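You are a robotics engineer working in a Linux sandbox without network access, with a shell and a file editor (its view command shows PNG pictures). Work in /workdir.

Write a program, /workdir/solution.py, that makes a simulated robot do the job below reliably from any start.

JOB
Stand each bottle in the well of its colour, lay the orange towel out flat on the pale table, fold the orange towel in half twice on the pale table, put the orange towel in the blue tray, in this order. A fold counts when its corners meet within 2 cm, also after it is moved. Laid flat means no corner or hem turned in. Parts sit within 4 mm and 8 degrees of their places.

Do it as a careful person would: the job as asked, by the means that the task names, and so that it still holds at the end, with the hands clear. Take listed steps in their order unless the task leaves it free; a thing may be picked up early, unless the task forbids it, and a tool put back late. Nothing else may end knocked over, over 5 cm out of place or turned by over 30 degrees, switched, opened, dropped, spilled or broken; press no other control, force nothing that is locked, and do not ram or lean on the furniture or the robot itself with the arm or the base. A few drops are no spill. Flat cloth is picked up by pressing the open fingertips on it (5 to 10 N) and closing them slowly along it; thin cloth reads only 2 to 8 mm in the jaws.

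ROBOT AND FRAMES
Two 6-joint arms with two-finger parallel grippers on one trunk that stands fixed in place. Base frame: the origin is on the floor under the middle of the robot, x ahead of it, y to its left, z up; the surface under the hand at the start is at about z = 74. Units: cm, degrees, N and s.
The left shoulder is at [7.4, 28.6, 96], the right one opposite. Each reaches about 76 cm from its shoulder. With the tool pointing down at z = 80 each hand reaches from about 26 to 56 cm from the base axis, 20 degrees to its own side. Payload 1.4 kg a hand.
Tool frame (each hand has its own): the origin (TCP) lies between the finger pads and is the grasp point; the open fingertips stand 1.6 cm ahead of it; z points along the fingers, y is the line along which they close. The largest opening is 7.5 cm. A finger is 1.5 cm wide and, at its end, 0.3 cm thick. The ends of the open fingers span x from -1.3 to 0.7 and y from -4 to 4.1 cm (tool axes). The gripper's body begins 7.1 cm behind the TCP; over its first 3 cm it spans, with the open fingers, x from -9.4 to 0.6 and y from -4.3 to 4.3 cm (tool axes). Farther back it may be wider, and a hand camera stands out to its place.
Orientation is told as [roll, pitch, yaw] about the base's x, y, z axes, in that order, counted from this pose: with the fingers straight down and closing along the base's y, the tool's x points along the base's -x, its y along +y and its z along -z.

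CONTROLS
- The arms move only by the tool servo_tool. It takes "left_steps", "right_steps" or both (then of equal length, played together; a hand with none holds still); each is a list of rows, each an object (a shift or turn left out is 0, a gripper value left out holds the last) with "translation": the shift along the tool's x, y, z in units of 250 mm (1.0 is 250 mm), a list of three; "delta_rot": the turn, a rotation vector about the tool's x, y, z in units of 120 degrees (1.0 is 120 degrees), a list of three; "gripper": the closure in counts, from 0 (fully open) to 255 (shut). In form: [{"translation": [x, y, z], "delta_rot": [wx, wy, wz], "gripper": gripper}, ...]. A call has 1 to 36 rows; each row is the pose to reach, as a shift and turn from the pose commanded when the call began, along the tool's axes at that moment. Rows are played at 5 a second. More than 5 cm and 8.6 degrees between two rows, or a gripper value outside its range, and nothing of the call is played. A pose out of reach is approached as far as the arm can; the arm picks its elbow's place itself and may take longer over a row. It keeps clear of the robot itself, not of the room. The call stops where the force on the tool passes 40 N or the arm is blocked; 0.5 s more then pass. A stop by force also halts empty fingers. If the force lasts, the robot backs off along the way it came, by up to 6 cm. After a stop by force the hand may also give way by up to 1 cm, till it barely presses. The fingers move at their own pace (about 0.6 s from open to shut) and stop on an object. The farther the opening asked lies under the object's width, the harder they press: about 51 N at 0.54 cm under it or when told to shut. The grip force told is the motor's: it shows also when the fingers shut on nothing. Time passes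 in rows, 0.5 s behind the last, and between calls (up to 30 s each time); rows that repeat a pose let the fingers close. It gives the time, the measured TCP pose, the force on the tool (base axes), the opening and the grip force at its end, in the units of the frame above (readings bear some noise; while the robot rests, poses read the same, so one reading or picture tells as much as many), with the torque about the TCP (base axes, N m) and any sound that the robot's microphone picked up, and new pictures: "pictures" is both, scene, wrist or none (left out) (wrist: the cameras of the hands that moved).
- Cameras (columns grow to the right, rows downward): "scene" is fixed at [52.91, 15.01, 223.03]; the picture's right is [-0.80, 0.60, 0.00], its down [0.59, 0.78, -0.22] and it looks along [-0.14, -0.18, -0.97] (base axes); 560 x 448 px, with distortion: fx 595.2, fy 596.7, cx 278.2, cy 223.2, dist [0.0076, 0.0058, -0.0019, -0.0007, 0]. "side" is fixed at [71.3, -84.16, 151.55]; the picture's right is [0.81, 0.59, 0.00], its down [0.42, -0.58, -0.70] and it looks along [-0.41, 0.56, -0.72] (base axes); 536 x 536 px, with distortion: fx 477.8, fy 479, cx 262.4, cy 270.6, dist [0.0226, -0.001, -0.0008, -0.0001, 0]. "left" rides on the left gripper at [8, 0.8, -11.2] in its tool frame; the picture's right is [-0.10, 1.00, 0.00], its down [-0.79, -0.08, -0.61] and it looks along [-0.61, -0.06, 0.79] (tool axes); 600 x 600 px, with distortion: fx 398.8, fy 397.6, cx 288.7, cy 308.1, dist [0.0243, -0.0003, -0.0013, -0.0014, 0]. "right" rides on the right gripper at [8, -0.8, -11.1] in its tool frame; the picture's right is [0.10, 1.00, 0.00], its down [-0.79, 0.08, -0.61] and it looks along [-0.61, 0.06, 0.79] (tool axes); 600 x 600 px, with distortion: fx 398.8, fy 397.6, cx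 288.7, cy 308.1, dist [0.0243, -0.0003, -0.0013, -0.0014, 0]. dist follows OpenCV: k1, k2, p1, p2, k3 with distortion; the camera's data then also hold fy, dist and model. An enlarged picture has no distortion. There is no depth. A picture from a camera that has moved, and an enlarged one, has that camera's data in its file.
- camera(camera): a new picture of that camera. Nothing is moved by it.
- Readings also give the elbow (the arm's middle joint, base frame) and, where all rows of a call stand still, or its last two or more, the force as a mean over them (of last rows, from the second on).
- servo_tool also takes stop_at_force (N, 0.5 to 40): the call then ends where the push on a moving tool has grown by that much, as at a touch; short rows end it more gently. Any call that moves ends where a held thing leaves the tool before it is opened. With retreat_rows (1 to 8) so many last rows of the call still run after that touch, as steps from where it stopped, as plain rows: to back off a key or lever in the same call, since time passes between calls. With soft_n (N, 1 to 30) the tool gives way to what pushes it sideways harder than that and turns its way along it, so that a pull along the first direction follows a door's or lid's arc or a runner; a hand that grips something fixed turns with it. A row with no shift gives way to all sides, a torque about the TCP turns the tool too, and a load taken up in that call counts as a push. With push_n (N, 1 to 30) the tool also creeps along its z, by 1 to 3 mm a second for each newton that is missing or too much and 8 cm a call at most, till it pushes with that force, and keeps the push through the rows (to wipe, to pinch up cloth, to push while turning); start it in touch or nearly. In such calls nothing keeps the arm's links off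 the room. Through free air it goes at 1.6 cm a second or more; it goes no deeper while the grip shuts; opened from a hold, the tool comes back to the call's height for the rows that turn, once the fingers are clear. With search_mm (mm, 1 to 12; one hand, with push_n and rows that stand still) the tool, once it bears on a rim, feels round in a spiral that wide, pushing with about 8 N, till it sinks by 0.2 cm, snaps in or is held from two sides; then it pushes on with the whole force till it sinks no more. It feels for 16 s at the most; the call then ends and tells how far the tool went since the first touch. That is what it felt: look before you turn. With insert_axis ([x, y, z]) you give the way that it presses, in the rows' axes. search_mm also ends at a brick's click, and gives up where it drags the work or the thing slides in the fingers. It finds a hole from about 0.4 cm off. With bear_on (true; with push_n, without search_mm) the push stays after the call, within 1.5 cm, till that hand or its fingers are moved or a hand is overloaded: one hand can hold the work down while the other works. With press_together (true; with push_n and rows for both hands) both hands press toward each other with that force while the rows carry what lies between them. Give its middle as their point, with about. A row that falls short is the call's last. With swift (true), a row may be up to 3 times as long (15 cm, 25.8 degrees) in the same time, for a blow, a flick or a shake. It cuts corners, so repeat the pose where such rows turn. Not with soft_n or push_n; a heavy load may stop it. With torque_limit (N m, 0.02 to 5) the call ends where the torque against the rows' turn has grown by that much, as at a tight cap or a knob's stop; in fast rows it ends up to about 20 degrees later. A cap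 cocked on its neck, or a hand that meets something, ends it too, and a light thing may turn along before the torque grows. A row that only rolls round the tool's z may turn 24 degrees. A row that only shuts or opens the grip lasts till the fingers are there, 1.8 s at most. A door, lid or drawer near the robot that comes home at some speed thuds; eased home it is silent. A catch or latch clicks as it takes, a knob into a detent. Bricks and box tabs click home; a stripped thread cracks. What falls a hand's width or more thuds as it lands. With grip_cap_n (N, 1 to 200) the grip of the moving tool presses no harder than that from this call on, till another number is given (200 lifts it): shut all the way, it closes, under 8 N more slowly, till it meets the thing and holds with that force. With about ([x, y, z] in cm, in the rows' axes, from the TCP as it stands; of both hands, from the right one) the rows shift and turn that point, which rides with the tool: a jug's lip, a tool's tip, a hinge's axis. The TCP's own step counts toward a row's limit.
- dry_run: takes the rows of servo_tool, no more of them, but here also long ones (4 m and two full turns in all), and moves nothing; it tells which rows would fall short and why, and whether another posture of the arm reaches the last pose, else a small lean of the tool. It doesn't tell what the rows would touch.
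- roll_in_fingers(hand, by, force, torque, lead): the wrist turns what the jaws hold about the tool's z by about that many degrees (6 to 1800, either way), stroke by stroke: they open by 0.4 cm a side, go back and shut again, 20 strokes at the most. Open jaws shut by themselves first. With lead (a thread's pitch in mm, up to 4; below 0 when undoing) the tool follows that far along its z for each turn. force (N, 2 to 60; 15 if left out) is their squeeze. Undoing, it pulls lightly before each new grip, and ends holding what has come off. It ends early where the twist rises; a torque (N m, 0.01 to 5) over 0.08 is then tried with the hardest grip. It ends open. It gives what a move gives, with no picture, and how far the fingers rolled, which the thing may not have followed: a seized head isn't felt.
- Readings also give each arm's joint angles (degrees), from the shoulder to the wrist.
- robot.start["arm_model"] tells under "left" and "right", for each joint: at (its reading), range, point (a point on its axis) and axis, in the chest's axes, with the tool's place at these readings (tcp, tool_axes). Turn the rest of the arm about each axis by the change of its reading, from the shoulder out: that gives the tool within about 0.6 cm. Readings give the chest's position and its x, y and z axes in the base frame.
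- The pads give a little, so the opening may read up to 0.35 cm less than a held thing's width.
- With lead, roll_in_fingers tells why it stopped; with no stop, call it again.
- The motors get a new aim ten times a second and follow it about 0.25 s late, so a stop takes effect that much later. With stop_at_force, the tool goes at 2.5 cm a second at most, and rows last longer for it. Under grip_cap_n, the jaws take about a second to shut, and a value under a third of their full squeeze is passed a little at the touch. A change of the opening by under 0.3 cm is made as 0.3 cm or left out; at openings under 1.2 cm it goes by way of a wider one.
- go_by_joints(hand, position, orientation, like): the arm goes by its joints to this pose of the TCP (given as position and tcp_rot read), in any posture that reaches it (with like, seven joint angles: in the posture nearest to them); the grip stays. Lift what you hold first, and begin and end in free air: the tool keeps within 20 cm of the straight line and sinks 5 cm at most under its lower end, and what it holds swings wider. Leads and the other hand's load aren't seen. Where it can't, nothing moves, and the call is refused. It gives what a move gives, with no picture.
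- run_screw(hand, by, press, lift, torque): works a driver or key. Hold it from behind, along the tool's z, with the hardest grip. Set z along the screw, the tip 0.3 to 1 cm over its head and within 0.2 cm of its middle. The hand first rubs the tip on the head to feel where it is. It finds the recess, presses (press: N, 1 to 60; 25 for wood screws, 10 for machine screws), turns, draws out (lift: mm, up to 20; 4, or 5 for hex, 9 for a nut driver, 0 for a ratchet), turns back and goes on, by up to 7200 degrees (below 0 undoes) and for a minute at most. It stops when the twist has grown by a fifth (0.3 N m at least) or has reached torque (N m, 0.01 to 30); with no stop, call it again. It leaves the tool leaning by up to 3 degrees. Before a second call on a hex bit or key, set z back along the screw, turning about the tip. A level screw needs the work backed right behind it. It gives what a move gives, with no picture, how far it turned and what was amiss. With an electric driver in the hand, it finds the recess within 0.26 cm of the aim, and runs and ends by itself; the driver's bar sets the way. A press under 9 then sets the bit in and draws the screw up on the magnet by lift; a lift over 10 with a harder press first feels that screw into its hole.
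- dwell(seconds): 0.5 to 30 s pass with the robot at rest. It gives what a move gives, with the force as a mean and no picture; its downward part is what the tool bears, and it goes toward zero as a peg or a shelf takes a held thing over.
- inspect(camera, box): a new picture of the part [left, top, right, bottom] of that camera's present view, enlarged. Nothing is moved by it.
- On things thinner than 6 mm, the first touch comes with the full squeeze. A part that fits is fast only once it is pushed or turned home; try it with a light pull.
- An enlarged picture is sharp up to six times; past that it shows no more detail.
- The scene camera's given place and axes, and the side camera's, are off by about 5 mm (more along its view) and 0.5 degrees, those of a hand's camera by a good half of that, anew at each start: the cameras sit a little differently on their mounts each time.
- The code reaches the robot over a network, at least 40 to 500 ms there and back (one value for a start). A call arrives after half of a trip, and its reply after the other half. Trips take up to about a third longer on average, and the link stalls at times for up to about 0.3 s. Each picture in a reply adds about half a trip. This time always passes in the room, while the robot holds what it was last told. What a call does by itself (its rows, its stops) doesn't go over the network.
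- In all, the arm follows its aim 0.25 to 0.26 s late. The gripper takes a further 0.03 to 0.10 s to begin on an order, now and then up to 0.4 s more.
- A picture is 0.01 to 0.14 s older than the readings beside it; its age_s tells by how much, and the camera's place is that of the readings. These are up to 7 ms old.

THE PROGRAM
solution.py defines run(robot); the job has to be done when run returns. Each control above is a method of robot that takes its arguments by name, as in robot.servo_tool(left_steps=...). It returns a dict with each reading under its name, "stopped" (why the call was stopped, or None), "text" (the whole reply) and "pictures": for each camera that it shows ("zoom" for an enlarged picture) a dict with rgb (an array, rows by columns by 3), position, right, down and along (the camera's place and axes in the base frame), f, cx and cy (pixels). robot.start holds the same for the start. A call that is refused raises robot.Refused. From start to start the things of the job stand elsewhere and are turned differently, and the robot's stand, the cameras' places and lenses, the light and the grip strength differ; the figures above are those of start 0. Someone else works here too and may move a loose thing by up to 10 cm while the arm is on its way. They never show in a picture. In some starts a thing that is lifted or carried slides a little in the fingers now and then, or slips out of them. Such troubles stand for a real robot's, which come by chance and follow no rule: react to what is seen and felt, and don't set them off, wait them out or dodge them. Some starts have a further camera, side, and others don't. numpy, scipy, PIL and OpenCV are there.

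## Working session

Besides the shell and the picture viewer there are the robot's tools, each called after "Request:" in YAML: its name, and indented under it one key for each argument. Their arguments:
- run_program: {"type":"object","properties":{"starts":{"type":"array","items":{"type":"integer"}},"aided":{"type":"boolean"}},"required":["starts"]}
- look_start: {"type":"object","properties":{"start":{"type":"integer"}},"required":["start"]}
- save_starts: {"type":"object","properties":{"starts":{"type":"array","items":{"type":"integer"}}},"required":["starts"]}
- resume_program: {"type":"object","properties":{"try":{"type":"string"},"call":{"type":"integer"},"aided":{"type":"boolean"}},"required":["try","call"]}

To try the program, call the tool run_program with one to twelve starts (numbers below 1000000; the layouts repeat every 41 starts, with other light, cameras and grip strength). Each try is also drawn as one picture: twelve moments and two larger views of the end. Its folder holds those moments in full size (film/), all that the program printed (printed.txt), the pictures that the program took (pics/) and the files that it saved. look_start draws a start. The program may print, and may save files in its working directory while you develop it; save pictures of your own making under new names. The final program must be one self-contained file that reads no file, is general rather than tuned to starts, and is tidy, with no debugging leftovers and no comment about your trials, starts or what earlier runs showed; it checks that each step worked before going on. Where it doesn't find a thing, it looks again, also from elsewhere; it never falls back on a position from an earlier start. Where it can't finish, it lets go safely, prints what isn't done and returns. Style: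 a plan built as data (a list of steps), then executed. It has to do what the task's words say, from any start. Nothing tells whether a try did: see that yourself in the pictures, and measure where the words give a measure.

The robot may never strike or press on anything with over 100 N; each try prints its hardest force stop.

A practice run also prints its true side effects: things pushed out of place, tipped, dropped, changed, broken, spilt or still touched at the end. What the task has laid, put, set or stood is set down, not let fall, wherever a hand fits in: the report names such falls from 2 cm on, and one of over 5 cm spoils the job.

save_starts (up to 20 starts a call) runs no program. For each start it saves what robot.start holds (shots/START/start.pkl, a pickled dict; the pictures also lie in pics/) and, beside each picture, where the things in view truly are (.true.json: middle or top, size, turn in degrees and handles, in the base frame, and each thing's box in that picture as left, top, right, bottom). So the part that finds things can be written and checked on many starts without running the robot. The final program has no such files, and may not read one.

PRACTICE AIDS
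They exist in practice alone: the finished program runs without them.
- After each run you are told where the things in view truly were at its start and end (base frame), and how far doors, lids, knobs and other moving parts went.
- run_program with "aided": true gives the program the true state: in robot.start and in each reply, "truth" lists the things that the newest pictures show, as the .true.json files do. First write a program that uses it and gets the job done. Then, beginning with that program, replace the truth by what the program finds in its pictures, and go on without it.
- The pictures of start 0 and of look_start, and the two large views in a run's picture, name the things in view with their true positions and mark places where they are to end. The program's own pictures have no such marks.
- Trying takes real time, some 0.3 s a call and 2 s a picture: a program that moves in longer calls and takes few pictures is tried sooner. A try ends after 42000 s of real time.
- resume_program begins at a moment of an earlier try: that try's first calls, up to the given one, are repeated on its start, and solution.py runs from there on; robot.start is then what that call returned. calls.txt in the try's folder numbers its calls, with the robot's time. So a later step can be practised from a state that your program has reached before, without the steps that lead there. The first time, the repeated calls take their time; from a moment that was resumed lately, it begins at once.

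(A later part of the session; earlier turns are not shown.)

```bash
cd /workdir && cat > dev/f10.py <<'E'
#!/usr/bin/env python3
# f10.py RUNNO: corners through fold 1 (B left, T-B left, B right, T-B right)
import sys,re,os,glob,numpy as np
np.set_printoptions(precision=1,suppress=True,linewidth=220,floatmode='fixed',sign=' ')
for d in sorted(glob.glob(f'/workdir/runs/{sys.argv[1]}*')):
    print(os.path.basename(d));P=None;tag=''
    for l in open(d+'/log.txt'):
        if 'PAIRS' in l: P=list(map(int,l.split('PAIRS')[1].split()))
        if P and 'pinned' in l: print('   ',re.sub(r'array|\s+',' ',l)[:150])
        if P and 'TRUE' in l:
            c=np.array(re.search(r'TRUE \[(.*?)\]',l)[1].split(),float).reshape(4,3)[P]-[0,0,74]
            print('   ',l[:10],c[1],c[0]-c[1],'|',c[3],c[2]-c[3])
        if 'HALF' in l: P=None
E
python3 dev/f10.py 070; grep -A14 'plan middle' runs/070_start1/log.txt | grep carry | tail -3; sed -n '/STEP fold the towel in half 1/,/HALF/p' runs/070_start1/log.txt | grep carry | cut -c1-200
```

```text
070_start1
    [107 217s] pinned {'left':  ([ 0.21, 11.94, 0.66]), 'right':  ([ 0.17, -12.48, 0.57])} [0.4, 0.52] 
    [110 217s] [ 23.6   0.8   0.3] [40.2 -0.4  0.0] | [ 22.6 -28.6   0.3] [40.3 -0.4  0.0]
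    [112 223s] [ 62.8   0.0   1.8] [ 0.4  0.9  0.3] | [ 63.1 -29.0   1.8] [ 0.5  0.6  0.4]
    [114 227s] [ 58.4   0.4   0.3] [ 0.8  0.6  0.6] | [ 58.3 -28.9   0.9] [ 1.0  0.5 -0.1]
    [116 230s] [ 53.5   0.3   0.4] [ 0.7  0.6  0.5] | [ 52.9 -29.1   1.0] [ 1.0  0.6 -0.1]
    [122 240s] [ 53.5   0.2   0.4] [ 0.7  0.7  0.5] | [ 52.9 -29.1   0.9] [ 1.0  0.6  0.0]
070_start10
    [108 208s] pinned {'left':  ([ 0.14, 12.21, 0.39]), 'right':  ([ 0.04, -11.85, 0.24])} [0.49, 0.55] 
    [111 208s] [ 23.6   2.3   0.3] [40.5 -1.2  0.0] | [ 22.6 -27.0   0.3] [40.4 -1.3  0.2]
    [113 214s] [ 63.2   1.2   2.4] [ 0.5  0.5  0.2] | [ 62.6 -27.8   2.2] [ 1.8  0.2  0.5]
    [115 218s] [ 58.5   1.2   0.3] [ 0.8  0.3  0.5] | [ 57.3 -28.0   1.0] [ 1.4  0.5  0.0]
    [117 221s] [ 53.3   1.9   0.3] [ 0.5  0.3  0.6] | [ 52.9 -27.5   0.9] [ 1.1  0.4  0.4]
    [123 229s] [ 53.3   1.9   0.3] [ 0.5  0.3  0.6] | [ 52.9 -27.5   0.9] [ 1.1  0.4  0.4]
070_start11
    [108 208s] pinned {'left':  ([ 0.09, 11.67, 0.12]), 'right':  ([ 0.1 , -12.79, 0.52])} [0.38, 0.52] 
    [111 208s] [25.9 -0.3  0.4] [39.8 -3.5 -0.1] | [ 23.0 -29.7   0.3] [40.2 -3.1  0.3]
    [113 214s] [63.0 -1.0  2.1] [ 1.6  0.2  0.5] | [ 62.9 -30.3   2.2] [ 1.4  0.3  0.4]
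    [115 218s] [59.6 -1.3  0.3] [ 0.3  0.1  0.6] | [ 58.3 -30.7   1.0] [ 0.9  0.5  0.1]
    [117 221s] [54.3 -0.9  0.3] [ 0.0  0.0  0.6] | [ 53.1 -30.4   1.1] [ 0.7  0.5  0.1]
    [123 231s] [54.3 -0.9  0.3] [ 0.1  0.0  0.6] | [ 53.1 -30.4   1.1] [ 0.7  0.5  0.1]
070_start12
    [149 303s] pinned {'left':  ([ 0.06, 12.06, 0.51]), 'right':  ([ 0.14, -12.78, 0.19])} [0.5, 0.52] 
    [152 303s] [ 25.0   1.8   0.3] [40.6 -3.0  0.5] | [ 23.6 -27.8   0.3] [40.2 -2.7  0.2]
    [154 310s] [65.5 -0.6  2.1] [ 2.1 -0.4  1.3] | [ 62.4 -29.8   2.3] [ 1.3 -0.2  0.2]
    [156 314s] [61.4 -0.7  0.3] [ 0.5 -0.2  1.1] | [ 58.4 -30.0   0.4] [ 0.9  0.0  0.6]
    [158 318s] [ 56.2   0.3   0.3] [ 0.3 -0.3  1.1] | [ 53.6 -29.2   0.4] [ 0.7  0.0  0.7]
    [164 328s] [ 56.2   0.3   0.3] [ 0.3 -0.3  1.1] | [ 53.6 -29.2   0.4] [ 0.7  0.0  0.7]
070_start13
    [119 220s] pinned {'left':  ([ 0.07, 12.22, 0.66]), 'right':  ([ 0. , -11.81, 0.13])} [0.39, 0.57] 
    [122 220s] [ 22.9   2.9   0.9] [40.5  1.9 -0.6] | [ 24.5 -26.4   0.5] [40.1  2.0 -0.1]
    [124 225s] [ 63.1   1.5   1.8] [ 0.7  1.4  2.0] | [ 62.9 -27.8   2.3] [ 2.3  1.6  0.3]
    [126 229s] [ 58.9   2.2   0.3] [-1.2  1.3  0.8] | [ 58.6 -27.3   0.3] [ 0.9  1.7  0.5]
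    [128 232s] [ 53.7   2.6   0.3] [-1.6  1.3  0.8] | [ 54.0 -26.9   0.3] [ 0.7  1.7  0.7]
    [134 239s] [ 53.7   2.6   0.3] [-1.6  1.3  0.8] | [ 54.0 -26.9   0.3] [ 0.7  1.7  0.7]
070_start2
    [222 404s] pinned {'left':  ([ 0.46, 11.7 , 0.81]), 'right':  ([ 0.08, -13.01, 0.14])} [0.49, 0.53] 
    [225 404s] [ 26.7   2.3   0.8] [39.5 -5.6 -0.5] | [ 21.8 -26.7   0.3] [40.3 -5.5  0.0]
    [227 409s] [65.9 -1.5  2.0] [ 1.3  0.1  0.1] | [ 62.1 -30.4   1.6] [ 1.5  0.1  0.8]
    [229 413s] [61.4 -1.3  0.3] [ 0.5  0.1  0.5] | [ 57.2 -30.5   0.8] [ 0.9  0.6 -0.2]
    [231 416s] [ 56.3   0.0   0.3] [ 0.3  0.2  0.6] | [ 53.7 -29.4   0.9] [ 0.6  0.5 -0.1]
    [237 424s] [ 56.3   0.0   0.3] [ 0.3  0.2  0.6] | [ 53.7 -29.4   0.9] [ 0.6  0.5 -0.1]
070_start3
    [106 205s] pinned {'left':  ([ 0. , 11.9 , 0.36]), 'right':  ([ 0.18, -11.57, 0.04])} [0.41, 0.41] 
    [109 205s] [24.8 -0.3  0.3] [39.9 -4.6  0.0] | [ 20.2 -29.2   0.4] [39.9 -4.7 -0.1]
    [111 211s] [64.8 -5.8  2.4] [ 1.7  2.1  2.3] | [ 60.5 -34.6   1.4] [ 0.6  2.2  1.0]
    [113 216s] [60.1 -6.1  0.9] [-1.3  2.4 -0.4] | [ 55.9 -35.0   0.3] [ 1.3  2.1  0.0]
    [115 219s] [55.3 -5.7  1.1] [-1.3  2.3 -0.7] | [ 50.4 -34.8   0.3] [ 1.5  2.0  0.2]
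    [121 227s] [55.3 -5.8  1.0] [-1.3  2.4 -0.6] | [ 50.4 -34.8   0.3] [ 1.5  2.0  0.2]
070_start4
    [168 326s] pinned {'left':  ([ 0.12, 12.12, 0.62]), 'right':  ([ 0.08, -11.87, 0.25])} [0.53, 0.61] 
    [171 326s] [ 23.1   2.9   0.4] [ 40.6   0.3   0.8] | [ 24.6 -26.7   1.2] [40.4  0.8 -0.9]
    [173 332s] [ 61.7   2.7   1.9] [ 4.9 -0.6  1.1] | [ 61.4 -25.6   1.7] [ 3.9 -1.3  0.4]
    [175 335s] [ 59.6   3.1   0.3] [-0.3 -1.1  1.5] | [ 59.7 -26.4   0.3] [ 0.2 -0.7  0.5]
    [177 338s] [ 54.4   2.9   0.3] [-0.4 -1.0  1.5] | [ 53.8 -26.7   0.3] [ 0.0 -0.7  0.5]
    [183 346s] [ 54.4   2.9   0.3] [-0.4 -1.0  1.5] | [ 53.8 -26.7   0.3] [ 0.1 -0.7  0.5]
070_start5
    [129 269s] pinned {'left':  ([ 0.3 , 11.65, 1.01]), 'right':  ([ 0.08, -12.83, 0.2 ])} [0.48, 0.4] 
    [132 269s] [23.2 -4.5  0.3] [ 40.1   2.9   0.0] | [ 25.3 -33.6   0.3] [ 40.4   2.7   0.0]
    [134 276s] [61.1 -1.6  2.0] [ 1.0  0.3  0.7] | [ 63.9 -30.5   2.2] [ 0.2  0.1  1.3]
    [136 280s] [57.1 -1.5  0.5] [ 0.1 -0.1  0.6] | [ 59.2 -30.8   0.4] [-0.1  0.2  0.6]
    [138 284s] [53.5 -1.8  0.6] [-0.1 -0.1  0.6] | [ 55.2 -31.4   0.5] [ 0.0  0.3  0.5]
    [144 295s] [53.5 -1.8  0.6] [ 0.0 -0.1  0.6] | [ 55.2 -31.4   0.5] [-0.1  0.3  0.5]
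070_start6
    [130 232s] pinned {'left':  ([ 0.19, 12.58, 0.33]), 'right':  ([ -0.07, -11.91, 0.35])} [0.4, 0.5] 
    [133 232s] [ 26.0   8.7   0.7] [40.5 -2.9 -0.4] | [ 23.7 -20.7   0.4] [40.1 -2.6  0.0]
    [135 238s] [ 64.7   4.7   1.7] [ 2.9  1.0  0.9] | [ 63.9 -24.5   2.1] [ 2.1  0.9  0.8]
    [137 241s] [ 61.9   5.6   0.3] [ 0.1  0.8  0.5] | [ 59.9 -23.7   0.3] [ 0.9  1.0  0.2]
    [139 244s] [ 56.3   6.3   0.3] [ 0.0  0.8  0.5] | [ 54.3 -23.2   0.3] [ 0.8  0.9  0.3]
    [145 252s] [ 56.3   6.3   0.3] [ 0.0  0.7  0.5] | [ 54.3 -23.2   0.3] [ 0.8  0.9  0.3]
070_start7
    [107 216s] pinned {'left':  ([ 0.17, 12.21, 0.21]), 'right':  ([ 0.03, -11.85, 0.34])} [0.5, 0.49] 
    [110 216s] [ 22.4   2.6   0.3] [40.3 -0.1  0.0] | [ 21.8 -26.7   0.4] [40.5 -0.2 -0.1]
    [112 222s] [ 61.4   2.4   2.7] [ 0.4  0.6  0.1] | [ 59.3 -26.5   1.7] [ 3.1  0.2  0.7]
    [114 226s] [ 57.6   2.7   0.4] [ 0.5  0.2  0.6] | [ 57.9 -26.8   0.3] [ 0.5  0.5  0.2]
    [116 230s] [ 53.0   2.3   0.5] [ 0.4  0.2  0.6] | [ 52.7 -27.4   0.3] [ 0.6  0.5  0.2]
    [122 238s] [ 53.0   2.3   0.5] [ 0.4  0.2  0.6] | [ 52.7 -27.4   0.3] [ 0.6  0.6  0.2]
070_start9
    [193 396s] pinned {'left':  ([ 0.33, 11.69, 1.02]), 'right':  ([ 0.17, -12.75, 0.35])} [0.48, 0.48] 
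    [196 396s] [24.2 -3.2  0.8] [40.2 -1.5  0.4] | [ 22.7 -32.6   0.3] [40.2 -1.1  1.0]
    [198 402s] [60.8 -4.3  1.7] [ 3.0  0.3  0.9] | [ 62.7 -33.4   2.2] [ 2.6  0.9  1.2]
    [200 406s] [59.2 -3.6  0.3] [ 0.0  0.2  1.4] | [ 58.8 -33.1   0.3] [-0.2  0.6  1.5]
    [202 410s] [54.5 -3.7  0.3] [-0.2  0.2  1.5] | [ 53.5 -33.2   0.3] [-0.3  0.6  1.6]
    [208 419s] [54.5 -3.7  0.3] [-0.2  0.2  1.5] | [ 53.5 -33.2   0.3] [-0.2  0.7  1.6]
[110 217s]   carry [('l', array([43.65, -1.84, 86.  ]), array([-15.,   0.,  -0.])), ('r', array([ 42.89, -26.92,  86.  ]), array([15., -0.,  0.]))] 0.8
[110 217s]   carry [('l', array([43.65, -1.84, 97.5 ]), array([-15.,   0.,  -0.])), ('r', array([ 42.89, -26.92,  97.5 ]), array([15., -0.,  0.]))] 0.81
[110 217s]   carry [('l', array([62.  , -1.96, 97.  ]), array([ -0.,  -0., -15.])), ('r', array([ 62.  , -27.04,  97.  ]), array([15., -0., -0.]))] 2.34
[112 223s]   carry [('l', array([60.  , -1.96, 95.8 ]), array([ -0.,  -0., -15.])), ('r', array([ 60.  , -27.04,  95.8 ]), array([15., -0., -0.]))] 0.54
[112 223s]   carry [('l', array([47.  , -1.96, 89.3 ]), array([ 15.,  -0., -30.])), ('r', array([ 47.  , -27.04,  89.3 ]), array([ 15.,  -0., -15.]))] 2.04
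[114 227s]   carry [('l', array([39.  , -1.96, 81.  ]), array([-15.,   0., -15.])), ('r', array([ 39.  , -27.04,  81.  ]), array([0., 0., 0.]))] 1.21
[114 227s]   carry [('l', array([33.  , -1.96, 76.  ]), array([-15.,   0.,   0.])), ('r', array([ 33.  , -27.04,  76.  ]), array([ 0., -0., 15.]))] 0.59
```

```bash
cd /workdir && python3 dev/s2.py 6 300 070_start1:105:118 070_start13:118:130 070_start3:105:117 070_start7:105:118 -- side left right
```

```text
24
```

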